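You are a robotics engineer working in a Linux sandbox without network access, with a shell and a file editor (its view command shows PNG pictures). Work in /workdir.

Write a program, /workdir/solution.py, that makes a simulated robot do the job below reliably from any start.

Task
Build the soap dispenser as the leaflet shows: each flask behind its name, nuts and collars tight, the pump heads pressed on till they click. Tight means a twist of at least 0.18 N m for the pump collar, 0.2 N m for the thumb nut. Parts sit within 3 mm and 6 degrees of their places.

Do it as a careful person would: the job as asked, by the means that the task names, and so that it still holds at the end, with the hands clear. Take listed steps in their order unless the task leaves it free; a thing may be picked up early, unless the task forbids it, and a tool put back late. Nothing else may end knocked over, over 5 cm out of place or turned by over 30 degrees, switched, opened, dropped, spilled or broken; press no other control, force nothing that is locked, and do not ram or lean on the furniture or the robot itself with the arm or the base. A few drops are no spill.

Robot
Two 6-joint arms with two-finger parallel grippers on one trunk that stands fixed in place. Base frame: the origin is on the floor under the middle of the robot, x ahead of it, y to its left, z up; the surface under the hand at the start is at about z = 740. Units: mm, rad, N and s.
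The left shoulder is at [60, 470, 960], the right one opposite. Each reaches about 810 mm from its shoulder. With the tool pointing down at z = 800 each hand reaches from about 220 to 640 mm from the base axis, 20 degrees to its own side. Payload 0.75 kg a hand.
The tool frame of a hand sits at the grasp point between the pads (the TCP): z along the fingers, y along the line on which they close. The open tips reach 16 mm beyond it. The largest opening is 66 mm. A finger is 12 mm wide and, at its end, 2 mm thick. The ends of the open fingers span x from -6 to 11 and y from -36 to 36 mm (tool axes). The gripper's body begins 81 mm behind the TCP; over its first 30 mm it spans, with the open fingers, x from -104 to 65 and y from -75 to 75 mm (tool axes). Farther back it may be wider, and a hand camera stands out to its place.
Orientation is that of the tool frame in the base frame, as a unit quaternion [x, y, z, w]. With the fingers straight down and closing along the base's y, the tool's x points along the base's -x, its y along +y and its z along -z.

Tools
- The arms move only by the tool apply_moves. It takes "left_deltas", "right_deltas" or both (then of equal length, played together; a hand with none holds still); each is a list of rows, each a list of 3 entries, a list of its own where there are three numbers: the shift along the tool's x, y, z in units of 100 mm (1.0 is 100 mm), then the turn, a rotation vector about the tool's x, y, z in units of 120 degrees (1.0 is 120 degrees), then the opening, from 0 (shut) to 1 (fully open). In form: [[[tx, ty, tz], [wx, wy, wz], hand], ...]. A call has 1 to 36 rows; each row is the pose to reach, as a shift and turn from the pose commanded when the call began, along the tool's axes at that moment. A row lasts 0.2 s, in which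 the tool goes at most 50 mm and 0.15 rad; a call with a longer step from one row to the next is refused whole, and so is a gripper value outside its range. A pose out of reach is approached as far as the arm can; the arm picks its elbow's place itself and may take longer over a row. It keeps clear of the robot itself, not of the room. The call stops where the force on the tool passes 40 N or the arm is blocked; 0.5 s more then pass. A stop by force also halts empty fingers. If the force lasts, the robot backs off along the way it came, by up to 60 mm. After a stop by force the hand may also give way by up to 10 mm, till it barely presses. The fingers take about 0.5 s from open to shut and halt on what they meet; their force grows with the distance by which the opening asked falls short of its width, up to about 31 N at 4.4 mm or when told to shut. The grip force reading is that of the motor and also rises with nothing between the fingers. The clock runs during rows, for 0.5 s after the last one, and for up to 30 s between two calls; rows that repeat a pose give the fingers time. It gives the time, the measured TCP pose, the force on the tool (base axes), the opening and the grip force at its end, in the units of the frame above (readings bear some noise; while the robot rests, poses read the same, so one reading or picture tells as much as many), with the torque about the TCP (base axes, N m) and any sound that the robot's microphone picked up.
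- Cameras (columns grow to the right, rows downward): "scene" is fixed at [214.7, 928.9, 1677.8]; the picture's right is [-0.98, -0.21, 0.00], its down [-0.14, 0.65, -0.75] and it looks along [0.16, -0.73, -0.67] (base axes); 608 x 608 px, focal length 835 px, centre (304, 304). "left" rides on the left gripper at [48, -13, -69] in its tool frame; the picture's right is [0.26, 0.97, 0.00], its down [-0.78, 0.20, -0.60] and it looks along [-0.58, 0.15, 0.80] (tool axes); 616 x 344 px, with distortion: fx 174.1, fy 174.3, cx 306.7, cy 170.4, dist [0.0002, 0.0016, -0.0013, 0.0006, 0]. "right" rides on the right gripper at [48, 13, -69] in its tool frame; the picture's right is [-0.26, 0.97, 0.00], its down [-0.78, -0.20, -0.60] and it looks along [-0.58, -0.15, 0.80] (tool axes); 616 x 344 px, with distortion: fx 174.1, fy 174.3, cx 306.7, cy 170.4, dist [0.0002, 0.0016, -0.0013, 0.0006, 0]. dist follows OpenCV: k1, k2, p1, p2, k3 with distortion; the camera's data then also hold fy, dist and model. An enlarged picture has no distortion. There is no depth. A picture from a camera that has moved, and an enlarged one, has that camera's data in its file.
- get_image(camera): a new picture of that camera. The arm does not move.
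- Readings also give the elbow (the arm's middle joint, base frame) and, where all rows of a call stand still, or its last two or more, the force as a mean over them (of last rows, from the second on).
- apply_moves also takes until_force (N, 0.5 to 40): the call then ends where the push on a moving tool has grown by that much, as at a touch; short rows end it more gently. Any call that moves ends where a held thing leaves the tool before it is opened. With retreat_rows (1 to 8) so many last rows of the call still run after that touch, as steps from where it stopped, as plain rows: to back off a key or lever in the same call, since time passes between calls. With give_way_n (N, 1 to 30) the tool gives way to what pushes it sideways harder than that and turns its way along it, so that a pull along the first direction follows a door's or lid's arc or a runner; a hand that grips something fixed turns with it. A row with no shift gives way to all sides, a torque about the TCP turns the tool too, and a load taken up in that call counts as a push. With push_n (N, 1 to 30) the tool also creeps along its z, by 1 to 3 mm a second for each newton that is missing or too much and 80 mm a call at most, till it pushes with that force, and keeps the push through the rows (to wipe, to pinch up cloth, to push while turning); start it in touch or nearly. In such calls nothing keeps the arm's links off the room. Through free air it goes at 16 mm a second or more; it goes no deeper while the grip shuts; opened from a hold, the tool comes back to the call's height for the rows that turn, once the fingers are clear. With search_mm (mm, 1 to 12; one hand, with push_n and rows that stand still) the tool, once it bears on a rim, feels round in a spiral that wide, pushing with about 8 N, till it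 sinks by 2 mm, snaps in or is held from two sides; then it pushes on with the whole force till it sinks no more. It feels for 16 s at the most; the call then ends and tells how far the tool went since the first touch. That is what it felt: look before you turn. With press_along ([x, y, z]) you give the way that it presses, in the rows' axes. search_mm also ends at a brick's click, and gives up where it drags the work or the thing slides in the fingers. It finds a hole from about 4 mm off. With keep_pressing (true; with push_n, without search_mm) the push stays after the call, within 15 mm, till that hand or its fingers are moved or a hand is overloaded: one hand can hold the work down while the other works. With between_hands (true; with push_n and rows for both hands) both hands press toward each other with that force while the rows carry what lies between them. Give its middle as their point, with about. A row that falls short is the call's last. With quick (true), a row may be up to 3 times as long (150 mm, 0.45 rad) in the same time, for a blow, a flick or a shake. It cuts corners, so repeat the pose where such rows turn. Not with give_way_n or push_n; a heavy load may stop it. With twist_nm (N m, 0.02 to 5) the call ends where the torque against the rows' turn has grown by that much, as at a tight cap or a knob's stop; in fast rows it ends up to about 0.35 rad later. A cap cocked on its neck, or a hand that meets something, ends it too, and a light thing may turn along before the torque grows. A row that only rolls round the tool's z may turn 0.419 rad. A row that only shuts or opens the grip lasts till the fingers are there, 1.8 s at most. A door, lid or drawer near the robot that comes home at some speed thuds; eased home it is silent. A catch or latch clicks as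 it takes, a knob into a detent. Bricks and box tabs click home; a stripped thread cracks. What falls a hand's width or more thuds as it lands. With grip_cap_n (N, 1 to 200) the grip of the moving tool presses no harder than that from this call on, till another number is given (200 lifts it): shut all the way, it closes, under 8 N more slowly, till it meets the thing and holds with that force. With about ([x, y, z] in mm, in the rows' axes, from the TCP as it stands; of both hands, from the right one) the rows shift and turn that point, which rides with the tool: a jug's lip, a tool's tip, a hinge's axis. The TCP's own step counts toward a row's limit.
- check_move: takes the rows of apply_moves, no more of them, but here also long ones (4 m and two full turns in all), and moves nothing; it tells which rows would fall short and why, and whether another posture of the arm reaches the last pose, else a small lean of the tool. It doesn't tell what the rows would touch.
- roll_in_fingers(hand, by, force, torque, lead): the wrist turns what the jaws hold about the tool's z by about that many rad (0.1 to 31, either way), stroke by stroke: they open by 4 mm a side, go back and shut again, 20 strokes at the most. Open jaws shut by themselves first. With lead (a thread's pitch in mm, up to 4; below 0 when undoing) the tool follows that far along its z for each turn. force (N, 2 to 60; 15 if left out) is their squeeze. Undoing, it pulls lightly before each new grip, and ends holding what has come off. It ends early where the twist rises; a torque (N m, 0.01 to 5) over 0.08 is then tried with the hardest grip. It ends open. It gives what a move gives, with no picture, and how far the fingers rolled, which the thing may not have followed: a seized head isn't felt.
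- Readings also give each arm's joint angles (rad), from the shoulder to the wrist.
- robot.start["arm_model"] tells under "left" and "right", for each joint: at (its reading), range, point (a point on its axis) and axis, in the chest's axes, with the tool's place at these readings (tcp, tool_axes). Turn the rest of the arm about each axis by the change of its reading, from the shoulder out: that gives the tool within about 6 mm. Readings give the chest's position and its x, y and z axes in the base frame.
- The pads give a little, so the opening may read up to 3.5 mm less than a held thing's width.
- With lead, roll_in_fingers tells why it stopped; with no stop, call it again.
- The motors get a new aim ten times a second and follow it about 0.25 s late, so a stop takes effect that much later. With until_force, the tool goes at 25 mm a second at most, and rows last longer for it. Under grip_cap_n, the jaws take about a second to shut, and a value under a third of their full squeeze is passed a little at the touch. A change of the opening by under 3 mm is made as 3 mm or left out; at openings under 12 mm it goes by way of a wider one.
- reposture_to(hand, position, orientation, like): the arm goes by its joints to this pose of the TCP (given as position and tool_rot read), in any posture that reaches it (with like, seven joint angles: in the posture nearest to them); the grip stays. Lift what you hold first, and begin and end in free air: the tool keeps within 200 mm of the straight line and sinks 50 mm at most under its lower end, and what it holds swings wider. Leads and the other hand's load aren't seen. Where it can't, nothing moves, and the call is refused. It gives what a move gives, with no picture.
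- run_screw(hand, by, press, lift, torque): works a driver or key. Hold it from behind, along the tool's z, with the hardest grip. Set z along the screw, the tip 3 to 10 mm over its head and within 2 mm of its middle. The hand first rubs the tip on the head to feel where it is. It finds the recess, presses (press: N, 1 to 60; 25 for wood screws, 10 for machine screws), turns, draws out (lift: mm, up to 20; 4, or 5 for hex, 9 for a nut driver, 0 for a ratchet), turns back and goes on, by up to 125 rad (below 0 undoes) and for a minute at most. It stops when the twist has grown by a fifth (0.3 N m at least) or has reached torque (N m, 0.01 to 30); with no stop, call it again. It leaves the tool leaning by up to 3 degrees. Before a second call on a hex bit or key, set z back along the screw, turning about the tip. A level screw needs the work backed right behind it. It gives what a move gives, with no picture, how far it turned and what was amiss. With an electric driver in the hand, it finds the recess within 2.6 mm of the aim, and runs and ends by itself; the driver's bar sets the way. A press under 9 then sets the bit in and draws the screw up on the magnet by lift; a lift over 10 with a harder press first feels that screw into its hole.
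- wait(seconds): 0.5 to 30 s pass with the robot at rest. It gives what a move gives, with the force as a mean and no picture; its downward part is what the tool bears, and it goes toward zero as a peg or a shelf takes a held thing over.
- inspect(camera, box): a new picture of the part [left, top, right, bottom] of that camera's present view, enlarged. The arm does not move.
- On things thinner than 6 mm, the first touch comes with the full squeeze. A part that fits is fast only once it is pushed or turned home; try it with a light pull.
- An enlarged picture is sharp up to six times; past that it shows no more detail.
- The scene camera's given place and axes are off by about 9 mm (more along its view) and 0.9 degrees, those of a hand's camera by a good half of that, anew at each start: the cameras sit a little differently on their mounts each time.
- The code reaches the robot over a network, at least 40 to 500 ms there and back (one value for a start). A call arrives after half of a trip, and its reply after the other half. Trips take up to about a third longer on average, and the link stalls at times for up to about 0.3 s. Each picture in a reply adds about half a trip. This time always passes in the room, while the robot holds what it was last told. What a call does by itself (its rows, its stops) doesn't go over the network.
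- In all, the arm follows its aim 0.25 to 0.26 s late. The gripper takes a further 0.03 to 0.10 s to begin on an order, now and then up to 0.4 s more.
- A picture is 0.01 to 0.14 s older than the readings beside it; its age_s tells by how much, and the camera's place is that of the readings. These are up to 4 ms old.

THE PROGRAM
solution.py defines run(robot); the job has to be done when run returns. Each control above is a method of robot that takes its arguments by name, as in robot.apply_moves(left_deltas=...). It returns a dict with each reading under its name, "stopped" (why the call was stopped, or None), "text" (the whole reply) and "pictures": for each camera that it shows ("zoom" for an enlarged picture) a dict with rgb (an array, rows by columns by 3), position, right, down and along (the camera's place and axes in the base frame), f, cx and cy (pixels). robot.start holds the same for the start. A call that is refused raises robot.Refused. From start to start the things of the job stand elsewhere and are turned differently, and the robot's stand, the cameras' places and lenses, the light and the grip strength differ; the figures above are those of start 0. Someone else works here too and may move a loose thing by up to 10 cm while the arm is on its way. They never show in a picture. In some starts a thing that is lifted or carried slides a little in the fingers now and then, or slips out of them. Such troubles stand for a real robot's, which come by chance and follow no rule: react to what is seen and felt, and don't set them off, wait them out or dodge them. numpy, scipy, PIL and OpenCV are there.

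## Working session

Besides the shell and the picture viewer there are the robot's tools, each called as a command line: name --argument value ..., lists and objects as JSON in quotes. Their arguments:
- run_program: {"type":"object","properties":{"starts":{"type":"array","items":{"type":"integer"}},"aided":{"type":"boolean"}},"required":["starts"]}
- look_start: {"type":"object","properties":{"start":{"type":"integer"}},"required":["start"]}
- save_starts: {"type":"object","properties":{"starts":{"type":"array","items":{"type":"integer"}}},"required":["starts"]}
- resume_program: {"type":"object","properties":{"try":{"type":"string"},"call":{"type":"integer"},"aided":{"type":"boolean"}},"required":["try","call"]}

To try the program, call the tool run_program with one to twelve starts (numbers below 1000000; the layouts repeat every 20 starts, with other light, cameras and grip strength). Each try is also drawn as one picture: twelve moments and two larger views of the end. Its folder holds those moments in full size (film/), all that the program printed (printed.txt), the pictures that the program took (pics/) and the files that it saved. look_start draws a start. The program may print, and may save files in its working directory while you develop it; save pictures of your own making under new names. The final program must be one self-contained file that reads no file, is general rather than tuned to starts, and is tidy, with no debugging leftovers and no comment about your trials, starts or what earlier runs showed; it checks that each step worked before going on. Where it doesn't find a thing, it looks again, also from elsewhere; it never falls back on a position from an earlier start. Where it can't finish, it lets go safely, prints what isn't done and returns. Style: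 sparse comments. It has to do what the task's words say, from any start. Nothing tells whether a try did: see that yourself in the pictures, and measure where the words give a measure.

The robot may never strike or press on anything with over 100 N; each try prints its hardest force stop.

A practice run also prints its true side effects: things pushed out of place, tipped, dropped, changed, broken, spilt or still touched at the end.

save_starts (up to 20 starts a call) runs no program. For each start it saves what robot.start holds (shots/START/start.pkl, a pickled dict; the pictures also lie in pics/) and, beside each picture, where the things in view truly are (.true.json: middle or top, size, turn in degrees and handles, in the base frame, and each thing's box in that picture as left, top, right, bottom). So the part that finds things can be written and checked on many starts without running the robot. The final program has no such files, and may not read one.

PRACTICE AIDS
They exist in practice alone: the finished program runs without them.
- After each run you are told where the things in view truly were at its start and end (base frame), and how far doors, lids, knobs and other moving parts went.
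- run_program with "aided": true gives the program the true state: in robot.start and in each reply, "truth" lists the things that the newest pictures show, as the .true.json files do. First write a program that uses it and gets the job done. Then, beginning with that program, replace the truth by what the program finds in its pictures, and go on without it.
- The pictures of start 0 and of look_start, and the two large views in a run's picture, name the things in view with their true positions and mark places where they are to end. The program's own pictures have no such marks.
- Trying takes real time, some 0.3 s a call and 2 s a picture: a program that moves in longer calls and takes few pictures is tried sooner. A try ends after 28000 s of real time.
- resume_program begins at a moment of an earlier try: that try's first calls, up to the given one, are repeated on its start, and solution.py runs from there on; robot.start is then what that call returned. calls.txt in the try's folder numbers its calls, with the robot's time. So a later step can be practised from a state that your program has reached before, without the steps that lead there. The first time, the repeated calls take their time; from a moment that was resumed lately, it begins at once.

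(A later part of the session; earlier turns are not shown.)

run_program --starts '[40,41,42,43,44,45,46,47,48,49,50,51]'

```text
start 40: the program ran to its end; ended at 1819 s after 1159 calls; force stops 0; side effects: none; picture: runs/018_start40/film.png
truly, at the start (base frame, mm): shampoo flask middle [415.0, 245.0, 809.0], turned -93.0 degrees; pump insert middle [525.0, -141.0, 821.0], turned -88.0 degrees; body wash flask middle [503.0, 299.0, 809.0], turned -87.0 degrees; pump insert middle [527.0, -196.0, 821.0], turned -88.0 degrees; lotion flask middle [400.0, 317.0, 809.0], turned -16.0 degrees; pump insert middle [529.0, -251.0, 821.0], turned -88.0 degrees; locking yoke middle [278.0, 40.0, 766.0], turned -88.0 degrees; drip tray middle [309.0, 281.0, 761.0], turned -88.0 degrees; pump collar middle [440.0, -134.0, 760.0], turned -88.0 degrees; pump head middle [359.0, -137.0, 763.0], turned -88.0 degrees; pump collar middle [442.0, -197.0, 760.0], turned -88.0 degrees; pump head middle [361.0, -200.0, 763.0], turned -88.0 degrees; pump collar middle [444.0, -260.0, 760.0], turned -88.0 degrees; pump head middle [364.0, -263.0, 763.0], turned -88.0 degrees; thumb nut middle [286.0, -160.0, 758.0], turned -88.0 degrees; thumb nut middle [288.0, -230.0, 758.0], turned -88.0 degrees
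truly, at the end (base frame, mm): shampoo flask middle [483.0, 107.0, 821.0], turned 91.0 degrees; body wash flask middle [487.0, 47.0, 821.0], turned -88.0 degrees; pump insert middle [487.0, 46.0, 843.0], turned -10.0 degrees; lotion flask middle [489.0, -12.0, 821.0], turned 92.0 degrees; pump insert middle [489.0, -12.0, 843.0], turned 10.0 degrees; locking yoke middle [486.0, 46.0, 857.0], turned 93.0 degrees; drip tray middle [428.0, 46.0, 773.0], turned -88.0 degrees; pump collar middle [489.0, -12.0, 875.0], turned -38.0 degrees; pump head middle [476.0, 46.0, 909.0], turned -89.0 degrees; pump head middle [478.0, -13.0, 909.0], turned -87.0 degrees; pump collar middle [487.0, 47.0, 875.0], turned 34.0 degrees; pump head middle [473.0, 107.0, 909.0], turned -88.0 degrees; thumb nut middle [482.0, 157.0, 866.0], turned -81.0 degrees; thumb nut middle [490.0, -63.0, 866.0], turned 41.0 degrees

start 41: the program ran to its end; ended at 1923 s after 1392 calls; force stops 0; side effects: none; picture: runs/018_start41/film.png
truly, at the start (base frame, mm): shampoo flask middle [497.0, 306.0, 809.0], turned -96.0 degrees; pump insert middle [584.0, -85.0, 821.0], turned -91.0 degrees; body wash flask middle [588.0, 355.0, 809.0], turned -90.0 degrees; pump insert middle [583.0, -140.0, 821.0], turned -91.0 degrees; lotion flask middle [499.0, 396.0, 809.0], turned -84.0 degrees; pump insert middle [582.0, -195.0, 821.0], turned -91.0 degrees; locking yoke middle [348.0, 109.0, 766.0], turned -91.0 degrees; drip tray middle [365.0, 331.0, 761.0], turned 44.0 degrees; pump collar middle [499.0, -74.0, 760.0], turned -91.0 degrees; pump head middle [419.0, -72.0, 763.0], turned -91.0 degrees; pump collar middle [498.0, -137.0, 760.0], turned -91.0 degrees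; pump head middle [417.0, -135.0, 763.0], turned -91.0 degrees; pump collar middle [497.0, -200.0, 760.0], turned -91.0 degrees; pump head middle [416.0, -198.0, 763.0], turned -91.0 degrees; thumb nut middle [324.0, -86.0, 758.0], turned -178.0 degrees; thumb nut middle [342.0, -160.0, 758.0], turned -91.0 degrees
truly, at the end (base frame, mm): shampoo flask middle [559.0, 165.0, 821.0], turned -1.0 degrees; pump insert middle [557.0, 45.0, 843.0], turned -105.0 degrees; body wash flask middle [558.0, 105.0, 821.0], turned -91.0 degrees; pump insert middle [558.0, 105.0, 843.0], turned -28.0 degrees; lotion flask middle [556.0, 46.0, 821.0], turned 89.0 degrees; pump insert middle [559.0, 165.0, 843.0], turned -117.0 degrees; locking yoke middle [558.0, 105.0, 857.0], turned 89.0 degrees; drip tray middle [499.0, 108.0, 773.0], turned 89.0 degrees; pump collar middle [558.0, 105.0, 875.0], turned -78.0 degrees; pump head middle [547.0, 105.0, 909.0], turned -91.0 degrees; pump collar middle [559.0, 165.0, 875.0], turned -61.0 degrees; pump head middle [546.0, 45.0, 909.0], turned -91.0 degrees; pump collar middle [556.0, 46.0, 875.0], turned -16.0 degrees; pump head middle [548.0, 165.0, 909.0], turned -92.0 degrees; thumb nut middle [559.0, 216.0, 866.0], turned -85.0 degrees; thumb nut middle [555.0, -4.0, 866.0], turned 113.0 degrees

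start 42: the program ran to its end; ended at 1749 s after 1360 calls; force stops 0; side effects: none; picture: runs/018_start42/film.png
truly, at the start (base frame, mm): shampoo flask middle [496.0, 226.0, 809.0], turned -97.0 degrees; pump insert middle [574.0, -168.0, 821.0], turned -92.0 degrees; body wash flask middle [588.0, 272.0, 809.0], turned -91.0 degrees; pump insert middle [572.0, -223.0, 821.0], turned -92.0 degrees; lotion flask middle [500.0, 316.0, 809.0], turned -85.0 degrees; pump insert middle [569.0, -278.0, 821.0], turned -92.0 degrees; locking yoke middle [342.0, 32.0, 766.0], turned -92.0 degrees; drip tray middle [393.0, 270.0, 761.0], turned -92.0 degrees; pump collar middle [489.0, -154.0, 760.0], turned -92.0 degrees; pump head middle [409.0, -151.0, 763.0], turned -92.0 degrees; pump collar middle [487.0, -217.0, 760.0], turned -92.0 degrees; pump head middle [406.0, -214.0, 763.0], turned -92.0 degrees; pump collar middle [472.0, -277.0, 760.0], turned -13.0 degrees; pump head middle [403.0, -277.0, 763.0], turned -92.0 degrees; thumb nut middle [334.0, -167.0, 758.0], turned -92.0 degrees; thumb nut middle [333.0, -256.0, 758.0], turned 45.0 degrees
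truly, at the end (base frame, mm): shampoo flask middle [555.0, 82.0, 821.0], turned 176.0 degrees; pump insert middle [553.0, 22.0, 843.0], turned -10.0 degrees; body wash flask middle [553.0, 22.0, 821.0], turned 177.0 degrees; pump insert middle [549.0, -37.0, 843.0], turned -12.0 degrees; lotion flask middle [549.0, -37.0, 821.0], turned -3.0 degrees; pump insert middle [556.0, 82.0, 843.0], turned -154.0 degrees; locking yoke middle [553.0, 22.0, 857.0], turned -93.0 degrees; drip tray middle [494.0, 26.0, 773.0], turned -93.0 degrees; pump collar middle [555.0, 82.0, 875.0], turned -141.0 degrees; pump head middle [545.0, 83.0, 909.0], turned -94.0 degrees; pump collar middle [553.0, 22.0, 875.0], turned 19.0 degrees; pump head middle [542.0, 23.0, 909.0], turned -93.0 degrees; pump collar middle [549.0, -37.0, 875.0], turned 57.0 degrees; pump head middle [539.0, -36.0, 909.0], turned -92.0 degrees; thumb nut middle [558.0, 132.0, 866.0], turned -75.0 degrees; thumb nut middle [547.0, -87.0, 866.0], turned -171.0 degrees

start 43: the program ran to its end; ended at 2084 s after 1778 calls; force stops 0; side effects: none; picture: runs/018_start43/film.png
truly, at the start (base frame, mm): shampoo flask middle [492.0, 290.0, 809.0], turned -54.0 degrees; pump insert middle [571.0, -89.0, 821.0], turned -89.0 degrees; body wash flask middle [562.0, 351.0, 809.0], turned -88.0 degrees; pump insert middle [572.0, -144.0, 821.0], turned -89.0 degrees; lotion flask middle [465.0, 371.0, 809.0], turned 136.0 degrees; pump insert middle [572.0, -199.0, 821.0], turned -89.0 degrees; locking yoke middle [329.0, 98.0, 766.0], turned -89.0 degrees; drip tray middle [328.0, 323.0, 761.0], turned -53.0 degrees; pump collar middle [490.0, -68.0, 760.0], turned 23.0 degrees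; pump head middle [419.0, -80.0, 763.0], turned -62.0 degrees; pump collar middle [487.0, -143.0, 760.0], turned -89.0 degrees; pump head middle [429.0, -142.0, 763.0], turned -157.0 degrees; pump collar middle [487.0, -206.0, 760.0], turned -89.0 degrees; pump head middle [427.0, -218.0, 763.0], turned -26.0 degrees; thumb nut middle [339.0, -93.0, 758.0], turned 34.0 degrees; thumb nut middle [351.0, -167.0, 758.0], turned -175.0 degrees
truly, at the end (base frame, mm): shampoo flask middle [539.0, 159.0, 821.0], turned -178.0 degrees; pump insert middle [539.0, 159.0, 843.0], turned -57.0 degrees; body wash flask middle [541.0, 100.0, 821.0], turned -87.0 degrees; lotion flask middle [543.0, 40.0, 821.0], turned 1.0 degrees; locking yoke middle [541.0, 99.0, 857.0], turned 92.0 degrees; drip tray middle [483.0, 99.0, 773.0], turned 91.0 degrees; pump head middle [525.0, 70.0, 871.0], turned 101.0 degrees; pump collar middle [539.0, 159.0, 875.0], turned -166.0 degrees; pump head middle [529.0, 159.0, 909.0], turned -87.0 degrees; pump collar middle [543.0, 40.0, 875.0], turned -26.0 degrees; pump head middle [531.0, 99.0, 909.0], turned -86.0 degrees; thumb nut middle [538.0, 210.0, 866.0], turned 43.0 degrees; thumb nut middle [544.0, -10.0, 866.0], turned -33.0 degrees

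start 44: the program ran to its end; ended at 1718 s after 1295 calls; force stops 0; side effects: none; picture: runs/018_start44/film.png
truly, at the start (base frame, mm): shampoo flask middle [457.0, 222.0, 809.0], turned -92.0 degrees; pump insert middle [571.0, -163.0, 821.0], turned -87.0 degrees; body wash flask middle [544.0, 276.0, 809.0], turned -86.0 degrees; pump insert middle [574.0, -218.0, 821.0], turned -87.0 degrees; lotion flask middle [465.0, 301.0, 809.0], turned 12.0 degrees; pump insert middle [577.0, -273.0, 821.0], turned -87.0 degrees; locking yoke middle [322.0, 15.0, 766.0], turned -87.0 degrees; drip tray middle [374.0, 204.0, 761.0], turned 92.0 degrees; pump collar middle [486.0, -157.0, 760.0], turned -87.0 degrees; pump head middle [405.0, -161.0, 763.0], turned -87.0 degrees; pump collar middle [471.0, -217.0, 760.0], turned -26.0 degrees; pump head middle [408.0, -224.0, 763.0], turned -87.0 degrees; pump collar middle [492.0, -283.0, 760.0], turned -87.0 degrees; pump head middle [411.0, -287.0, 763.0], turned -87.0 degrees; thumb nut middle [332.0, -185.0, 758.0], turned -87.0 degrees; thumb nut middle [335.0, -255.0, 758.0], turned -87.0 degrees
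truly, at the end (base frame, mm): shampoo flask middle [528.0, 84.0, 821.0], turned 2.0 degrees; pump insert middle [533.0, -35.0, 843.0], turned -99.0 degrees; body wash flask middle [530.0, 24.0, 821.0], turned -88.0 degrees; pump insert middle [530.0, 24.0, 843.0], turned -125.0 degrees; lotion flask middle [533.0, -35.0, 821.0], turned 91.0 degrees; locking yoke middle [530.0, 24.0, 857.0], turned -87.0 degrees; drip tray middle [471.0, 23.0, 773.0], turned -87.0 degrees; pump collar middle [528.0, 84.0, 875.0], turned -156.0 degrees; pump head middle [523.0, -35.0, 909.0], turned -86.0 degrees; pump collar middle [533.0, -35.0, 875.0], turned 8.0 degrees; pump head middle [517.0, 83.0, 909.0], turned -87.0 degrees; pump collar middle [530.0, 24.0, 875.0], turned 170.0 degrees; pump head middle [519.0, 24.0, 909.0], turned -88.0 degrees; thumb nut middle [525.0, 135.0, 866.0], turned -120.0 degrees; thumb nut middle [534.0, -85.0, 866.0], turned 112.0 degrees

start 45: the program ran to its end; ended at 1786 s after 1618 calls; force stops 1, the hardest at 40 N; side effects: none; picture: runs/018_start45/film.png
truly, at the start (base frame, mm): shampoo flask middle [526.0, 183.0, 809.0], turned -100.0 degrees; pump insert middle [590.0, -213.0, 821.0], turned -95.0 degrees; body wash flask middle [620.0, 226.0, 809.0], turned -94.0 degrees; pump insert middle [585.0, -268.0, 821.0], turned -95.0 degrees; lotion flask middle [549.0, 282.0, 809.0], turned -118.0 degrees; pump insert middle [581.0, -323.0, 821.0], turned -95.0 degrees; locking yoke middle [366.0, -5.0, 766.0], turned -95.0 degrees; drip tray middle [425.0, 231.0, 761.0], turned -95.0 degrees; pump collar middle [506.0, -197.0, 760.0], turned -95.0 degrees; pump head middle [425.0, -190.0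, 763.0], turned -95.0 degrees; pump collar middle [501.0, -259.0, 760.0], turned -95.0 degrees; pump head middle [420.0, -253.0, 763.0], turned -95.0 degrees; pump collar middle [496.0, -322.0, 760.0], turned -95.0 degrees; pump head middle [415.0, -316.0, 763.0], turned -95.0 degrees; thumb nut middle [369.0, -195.0, 758.0], turned 92.0 degrees; thumb nut middle [355.0, -271.0, 758.0], turned -99.0 degrees
truly, at the end (base frame, mm): shampoo flask middle [582.0, 38.0, 821.0], turned 176.0 degrees; pump insert middle [582.0, 39.0, 843.0], turned -1.0 degrees; body wash flask middle [578.0, -22.0, 821.0], turned -95.0 degrees; lotion flask middle [575.0, -82.0, 821.0], turned 176.0 degrees; pump insert middle [583.0, -323.0, 821.0], turned -95.0 degrees; locking yoke middle [578.0, -21.0, 857.0], turned -93.0 degrees; drip tray middle [520.0, -19.0, 773.0], turned 86.0 degrees; pump collar middle [582.0, 38.0, 875.0], turned 165.0 degrees; pump head middle [428.0, -190.0, 763.0], turned -95.0 degrees; pump collar middle [578.0, -22.0, 875.0], turned -13.0 degrees; pump head middle [423.0, -253.0, 763.0], turned -95.0 degrees; pump collar middle [498.0, -322.0, 760.0], turned -95.0 degrees; pump head middle [418.0, -316.0, 763.0], turned -95.0 degrees; thumb nut middle [570.0, -132.0, 866.0], turned -75.0 degrees; thumb nut middle [586.0, 88.0, 866.0], turned -45.0 degrees; dispenser stand middle [553.0, -20.0, 812.0], turned -94.0 degrees

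start 46: the program ran to its end; ended at 3266 s after 2007 calls; force stops 0; side effects: none; picture: runs/018_start46/film.png
truly, at the start (base frame, mm): shampoo flask middle [463.0, 190.0, 809.0], turned -66.0 degrees; pump insert middle [513.0, -197.0, 821.0], turned -96.0 degrees; body wash flask middle [557.0, 241.0, 809.0], turned -95.0 degrees; pump insert middle [507.0, -251.0, 821.0], turned -96.0 degrees; lotion flask middle [472.0, 291.0, 809.0], turned -89.0 degrees; pump insert middle [501.0, -306.0, 821.0], turned -96.0 degrees; locking yoke middle [296.0, 19.0, 766.0], turned -96.0 degrees; drip tray middle [380.0, 228.0, 761.0], turned -94.0 degrees; pump collar middle [430.0, -177.0, 760.0], turned -96.0 degrees; pump head middle [367.0, -172.0, 763.0], turned -75.0 degrees; pump collar middle [423.0, -240.0, 760.0], turned -96.0 degrees; pump head middle [342.0, -231.0, 763.0], turned -96.0 degrees; pump collar middle [415.0, -303.0, 760.0], turned -96.0 degrees; pump head middle [335.0, -294.0, 763.0], turned -96.0 degrees; thumb nut middle [267.0, -194.0, 758.0], turned -93.0 degrees; thumb nut middle [265.0, -249.0, 758.0], turned -96.0 degrees
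truly, at the end (base frame, mm): shampoo flask middle [509.0, 52.0, 821.0], turned 171.0 degrees; pump insert middle [502.0, -6.0, 843.0], turned 19.0 degrees; body wash flask middle [502.0, -6.0, 821.0], turned 172.0 degrees; pump insert middle [494.0, -67.0, 843.0], turned 25.0 degrees; lotion flask middle [493.0, -66.0, 821.0], turned 82.0 degrees; pump insert middle [509.0, 53.0, 843.0], turned -162.0 degrees; locking yoke middle [501.0, -7.0, 857.0], turned -98.0 degrees; drip tray middle [443.0, 2.0, 773.0], turned -98.0 degrees; pump collar middle [493.0, -66.0, 875.0], turned -48.0 degrees; pump head middle [492.0, -4.0, 909.0], turned -98.0 degrees; pump collar middle [502.0, -6.0, 875.0], turned 1.0 degrees; pump head middle [486.0, 100.0, 773.0], turned 134.0 degrees; pump collar middle [509.0, 52.0, 875.0], turned 17.0 degrees; pump head middle [298.0, -46.0, 761.0], turned -60.0 degrees; thumb nut middle [517.0, 102.0, 866.0], turned -105.0 degrees; thumb nut middle [486.0, -116.0, 866.0], turned 120.0 degrees

start 47: the program ran to its end; ended at 2098 s after 1564 calls; force stops 0; side effects: none; picture: runs/018_start47/film.png
truly, at the start (base frame, mm): shampoo flask middle [484.0, 226.0, 809.0], turned 19.0 degrees; pump insert middle [607.0, -146.0, 821.0], turned -89.0 degrees; body wash flask middle [591.0, 294.0, 809.0], turned -88.0 degrees; pump insert middle [609.0, -201.0, 821.0], turned -89.0 degrees; lotion flask middle [500.0, 331.0, 809.0], turned -82.0 degrees; pump insert middle [610.0, -256.0, 821.0], turned -89.0 degrees; locking yoke middle [362.0, 38.0, 766.0], turned -89.0 degrees; drip tray middle [340.0, 270.0, 761.0], turned -112.0 degrees; pump collar middle [522.0, -138.0, 760.0], turned -89.0 degrees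; pump head middle [427.0, -144.0, 763.0], turned -161.0 degrees; pump collar middle [524.0, -201.0, 760.0], turned -89.0 degrees; pump head middle [443.0, -203.0, 763.0], turned -89.0 degrees; pump collar middle [512.0, -273.0, 760.0], turned 141.0 degrees; pump head middle [445.0, -266.0, 763.0], turned -89.0 degrees; thumb nut middle [353.0, -172.0, 758.0], turned -81.0 degrees; thumb nut middle [370.0, -232.0, 758.0], turned -89.0 degrees
truly, at the end (base frame, mm): shampoo flask middle [570.0, 102.0, 821.0], turned -89.0 degrees; body wash flask middle [571.0, 42.0, 821.0], turned -179.0 degrees; pump insert middle [571.0, 41.0, 843.0], turned -26.0 degrees; lotion flask middle [572.0, -17.0, 821.0], turned -178.0 degrees; pump insert middle [573.0, -17.0, 843.0], turned 1.0 degrees; locking yoke middle [571.0, 42.0, 857.0], turned -89.0 degrees; drip tray middle [512.0, 42.0, 773.0], turned 91.0 degrees; pump head middle [560.0, 41.0, 909.0], turned -89.0 degrees; pump collar middle [571.0, 42.0, 875.0], turned -118.0 degrees; pump head middle [562.0, -18.0, 909.0], turned -88.0 degrees; pump collar middle [572.0, -17.0, 875.0], turned 73.0 degrees; pump head middle [560.0, 101.0, 909.0], turned -89.0 degrees; thumb nut middle [569.0, 152.0, 866.0], turned -31.0 degrees; thumb nut middle [573.0, -68.0, 866.0], turned 73.0 degrees

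start 48: the program ran to its end; ended at 891 s after 684 calls; force stops 1, the hardest at 40 N; side effects: none; picture: runs/018_start48/film.png
truly, at the start (base frame, mm): shampoo flask middle [469.0, 301.0, 809.0], turned -95.0 degrees; pump insert middle [564.0, -89.0, 821.0], turned -90.0 degrees; body wash flask middle [559.0, 351.0, 809.0], turned -89.0 degrees; pump insert middle [564.0, -144.0, 821.0], turned -90.0 degrees; lotion flask middle [469.0, 391.0, 809.0], turned -83.0 degrees; pump insert middle [564.0, -199.0, 821.0], turned -90.0 degrees; locking yoke middle [324.0, 101.0, 766.0], turned -90.0 degrees; drip tray middle [315.0, 334.0, 761.0], turned 71.0 degrees; pump collar middle [482.0, -92.0, 760.0], turned -104.0 degrees; pump head middle [398.0, -79.0, 763.0], turned -90.0 degrees; pump collar middle [494.0, -154.0, 760.0], turned 158.0 degrees; pump head middle [388.0, -151.0, 763.0], turned 156.0 degrees; pump collar middle [479.0, -205.0, 760.0], turned -90.0 degrees; pump head middle [398.0, -205.0, 763.0], turned -90.0 degrees; thumb nut middle [324.0, -99.0, 758.0], turned -90.0 degrees; thumb nut middle [324.0, -169.0, 758.0], turned -90.0 degrees
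truly, at the end (base frame, mm): shampoo flask middle [535.0, 158.0, 821.0], turned 93.0 degrees; body wash flask middle [538.0, 98.0, 821.0], turned -87.0 degrees; pump insert middle [566.0, -143.0, 821.0], turned -90.0 degrees; pump insert middle [440.0, 12.0, 777.0], turned 76.0 degrees; locking yoke middle [538.0, 98.0, 857.0], turned 94.0 degrees; drip tray middle [479.0, 96.0, 773.0], turned -87.0 degrees; pump head middle [400.0, -78.0, 763.0], turned -90.0 degrees; pump head middle [391.0, -150.0, 763.0], turned 156.0 degrees; pump collar middle [481.0, -204.0, 760.0], turned -90.0 degrees; pump head middle [401.0, -204.0, 763.0], turned -90.0 degrees; thumb nut middle [532.0, 209.0, 866.0], turned -55.0 degrees; thumb nut middle [543.0, -11.0, 866.0], turned 117.0 degrees; dispenser stand middle [513.0, 98.0, 812.0], turned -87.0 degrees; dispenser board middle [451.0, 102.0, 798.0], turned -90.0 degrees; dispenser leaflet middle [786.0, 78.0, 873.0], turned -91.0 degrees

start 49: the program ran to its end; ended at 1823 s after 1435 calls; force stops 0; side effects: none; picture: runs/018_start49/film.png
truly, at the start (base frame, mm): shampoo flask middle [522.0, 260.0, 809.0], turned -98.0 degrees; pump insert middle [595.0, -135.0, 821.0], turned -93.0 degrees; body wash flask middle [615.0, 305.0, 809.0], turned -92.0 degrees; pump insert middle [591.0, -189.0, 821.0], turned -93.0 degrees; lotion flask middle [527.0, 350.0, 809.0], turned -86.0 degrees; pump insert middle [588.0, -244.0, 821.0], turned -93.0 degrees; locking yoke middle [366.0, 69.0, 766.0], turned -93.0 degrees; drip tray middle [373.0, 291.0, 761.0], turned 64.0 degrees; pump collar middle [510.0, -120.0, 760.0], turned -93.0 degrees; pump head middle [430.0, -115.0, 763.0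], turned -93.0 degrees; pump collar middle [507.0, -183.0, 760.0], turned -93.0 degrees; pump head middle [425.0, -172.0, 763.0], turned 63.0 degrees; pump collar middle [518.0, -243.0, 760.0], turned 80.0 degrees; pump head middle [423.0, -241.0, 763.0], turned -93.0 degrees; thumb nut middle [350.0, -112.0, 758.0], turned -62.0 degrees; thumb nut middle [350.0, -201.0, 758.0], turned -93.0 degrees
truly, at the end (base frame, mm): shampoo flask middle [580.0, 115.0, 821.0], turned -4.0 degrees; pump insert middle [580.0, 114.0, 843.0], turned -84.0 degrees; body wash flask middle [576.0, 55.0, 821.0], turned -94.0 degrees; pump insert middle [576.0, 55.0, 843.0], turned -23.0 degrees; lotion flask middle [572.0, -4.0, 821.0], turned -4.0 degrees; pump insert middle [573.0, -4.0, 843.0], turned 0.0 degrees; locking yoke middle [576.0, 55.0, 857.0], turned -93.0 degrees; drip tray middle [518.0, 60.0, 773.0], turned -94.0 degrees; pump collar middle [580.0, 115.0, 875.0], turned -146.0 degrees; pump head middle [565.0, 55.0, 909.0], turned -94.0 degrees; pump collar middle [576.0, 55.0, 875.0], turned -123.0 degrees; pump head middle [562.0, -3.0, 909.0], turned -94.0 degrees; pump collar middle [572.0, -4.0, 875.0], turned 164.0 degrees; pump head middle [569.0, 115.0, 909.0], turned -93.0 degrees; thumb nut middle [582.0, 166.0, 866.0], turned -37.0 degrees; thumb nut middle [569.0, -54.0, 866.0], turned 53.0 degrees

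start 50: the program ran to its end; ended at 1788 s after 1340 calls; force stops 0; side effects: none; picture: runs/018_start50/film.png
truly, at the start (base frame, mm): shampoo flask middle [471.0, 259.0, 809.0], turned -95.0 degrees; pump insert middle [563.0, -132.0, 821.0], turned -90.0 degrees; body wash flask middle [561.0, 308.0, 809.0], turned -89.0 degrees; pump insert middle [563.0, -187.0, 821.0], turned -90.0 degrees; lotion flask middle [472.0, 349.0, 809.0], turned -83.0 degrees; pump insert middle [563.0, -242.0, 821.0], turned -90.0 degrees; locking yoke middle [325.0, 60.0, 766.0], turned -90.0 degrees; drip tray middle [366.0, 299.0, 761.0], turned -90.0 degrees; pump collar middle [478.0, -121.0, 760.0], turned -90.0 degrees; pump head middle [398.0, -121.0, 763.0], turned -90.0 degrees; pump collar middle [495.0, -194.0, 760.0], turned 50.0 degrees; pump head middle [397.0, -184.0, 763.0], turned -90.0 degrees; pump collar middle [487.0, -257.0, 760.0], turned -73.0 degrees; pump head middle [397.0, -247.0, 763.0], turned -90.0 degrees; thumb nut middle [323.0, -140.0, 758.0], turned -90.0 degrees; thumb nut middle [335.0, -205.0, 758.0], turned -119.0 degrees
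truly, at the end (base frame, mm): shampoo flask middle [534.0, 117.0, 821.0], turned -2.0 degrees; pump insert middle [533.0, 58.0, 843.0], turned -28.0 degrees; body wash flask middle [533.0, 57.0, 821.0], turned -91.0 degrees; pump insert middle [531.0, -3.0, 843.0], turned -69.0 degrees; lotion flask middle [532.0, -2.0, 821.0], turned 0.0 degrees; locking yoke middle [533.0, 56.0, 857.0], turned 90.0 degrees; drip tray middle [474.0, 59.0, 773.0], turned -91.0 degrees; pump collar middle [534.0, 117.0, 875.0], turned -120.0 degrees; pump head middle [523.0, 58.0, 909.0], turned -90.0 degrees; pump collar middle [533.0, 57.0, 875.0], turned 124.0 degrees; pump head middle [521.0, -3.0, 909.0], turned -89.0 degrees; pump collar middle [532.0, -2.0, 875.0], turned 20.0 degrees; pump head middle [523.0, 117.0, 909.0], turned -92.0 degrees; thumb nut middle [534.0, 167.0, 866.0], turned -57.0 degrees; thumb nut middle [531.0, -53.0, 866.0], turned 76.0 degrees

start 51: the program ran to its end; ended at 1653 s after 1345 calls; force stops 0; side effects: none; picture: runs/018_start51/film.png
truly, at the start (base frame, mm): shampoo flask middle [505.0, 208.0, 809.0], turned -99.0 degrees; pump insert middle [571.0, -187.0, 821.0], turned -94.0 degrees; body wash flask middle [599.0, 252.0, 809.0], turned -93.0 degrees; pump insert middle [567.0, -242.0, 821.0], turned -94.0 degrees; lotion flask middle [512.0, 298.0, 809.0], turned -87.0 degrees; pump insert middle [563.0, -297.0, 821.0], turned -94.0 degrees; locking yoke middle [346.0, 20.0, 766.0], turned -94.0 degrees; drip tray middle [403.0, 256.0, 761.0], turned -94.0 degrees; pump collar middle [496.0, -185.0, 760.0], turned 17.0 degrees; pump head middle [406.0, -168.0, 763.0], turned 40.0 degrees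; pump collar middle [483.0, -234.0, 760.0], turned -94.0 degrees; pump head middle [402.0, -228.0, 763.0], turned -94.0 degrees; pump collar middle [478.0, -297.0, 760.0], turned -94.0 degrees; pump head middle [391.0, -305.0, 763.0], turned -44.0 degrees; thumb nut middle [312.0, -162.0, 758.0], turned 74.0 degrees; thumb nut middle [310.0, -263.0, 758.0], turned 145.0 degrees
truly, at the end (base frame, mm): shampoo flask middle [559.0, 63.0, 821.0], turned -6.0 degrees; pump insert middle [555.0, 3.0, 843.0], turned -18.0 degrees; body wash flask middle [555.0, 4.0, 821.0], turned -95.0 degrees; pump insert middle [550.0, -56.0, 843.0], turned -17.0 degrees; lotion flask middle [550.0, -56.0, 821.0], turned -3.0 degrees; pump insert middle [559.0, 63.0, 843.0], turned -147.0 degrees; locking yoke middle [554.0, 3.0, 857.0], turned -94.0 degrees; drip tray middle [496.0, 9.0, 773.0], turned -94.0 degrees; pump collar middle [550.0, -56.0, 875.0], turned 47.0 degrees; pump head middle [544.0, 4.0, 909.0], turned -94.0 degrees; pump collar middle [559.0, 63.0, 875.0], turned -129.0 degrees; pump head middle [540.0, -55.0, 909.0], turned -94.0 degrees; pump collar middle [555.0, 4.0, 875.0], turned 29.0 degrees; pump head middle [548.0, 63.0, 909.0], turned -94.0 degrees; thumb nut middle [563.0, 113.0, 866.0], turned 92.0 degrees; thumb nut middle [546.0, -106.0, 866.0], turned -72.0 degrees
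```

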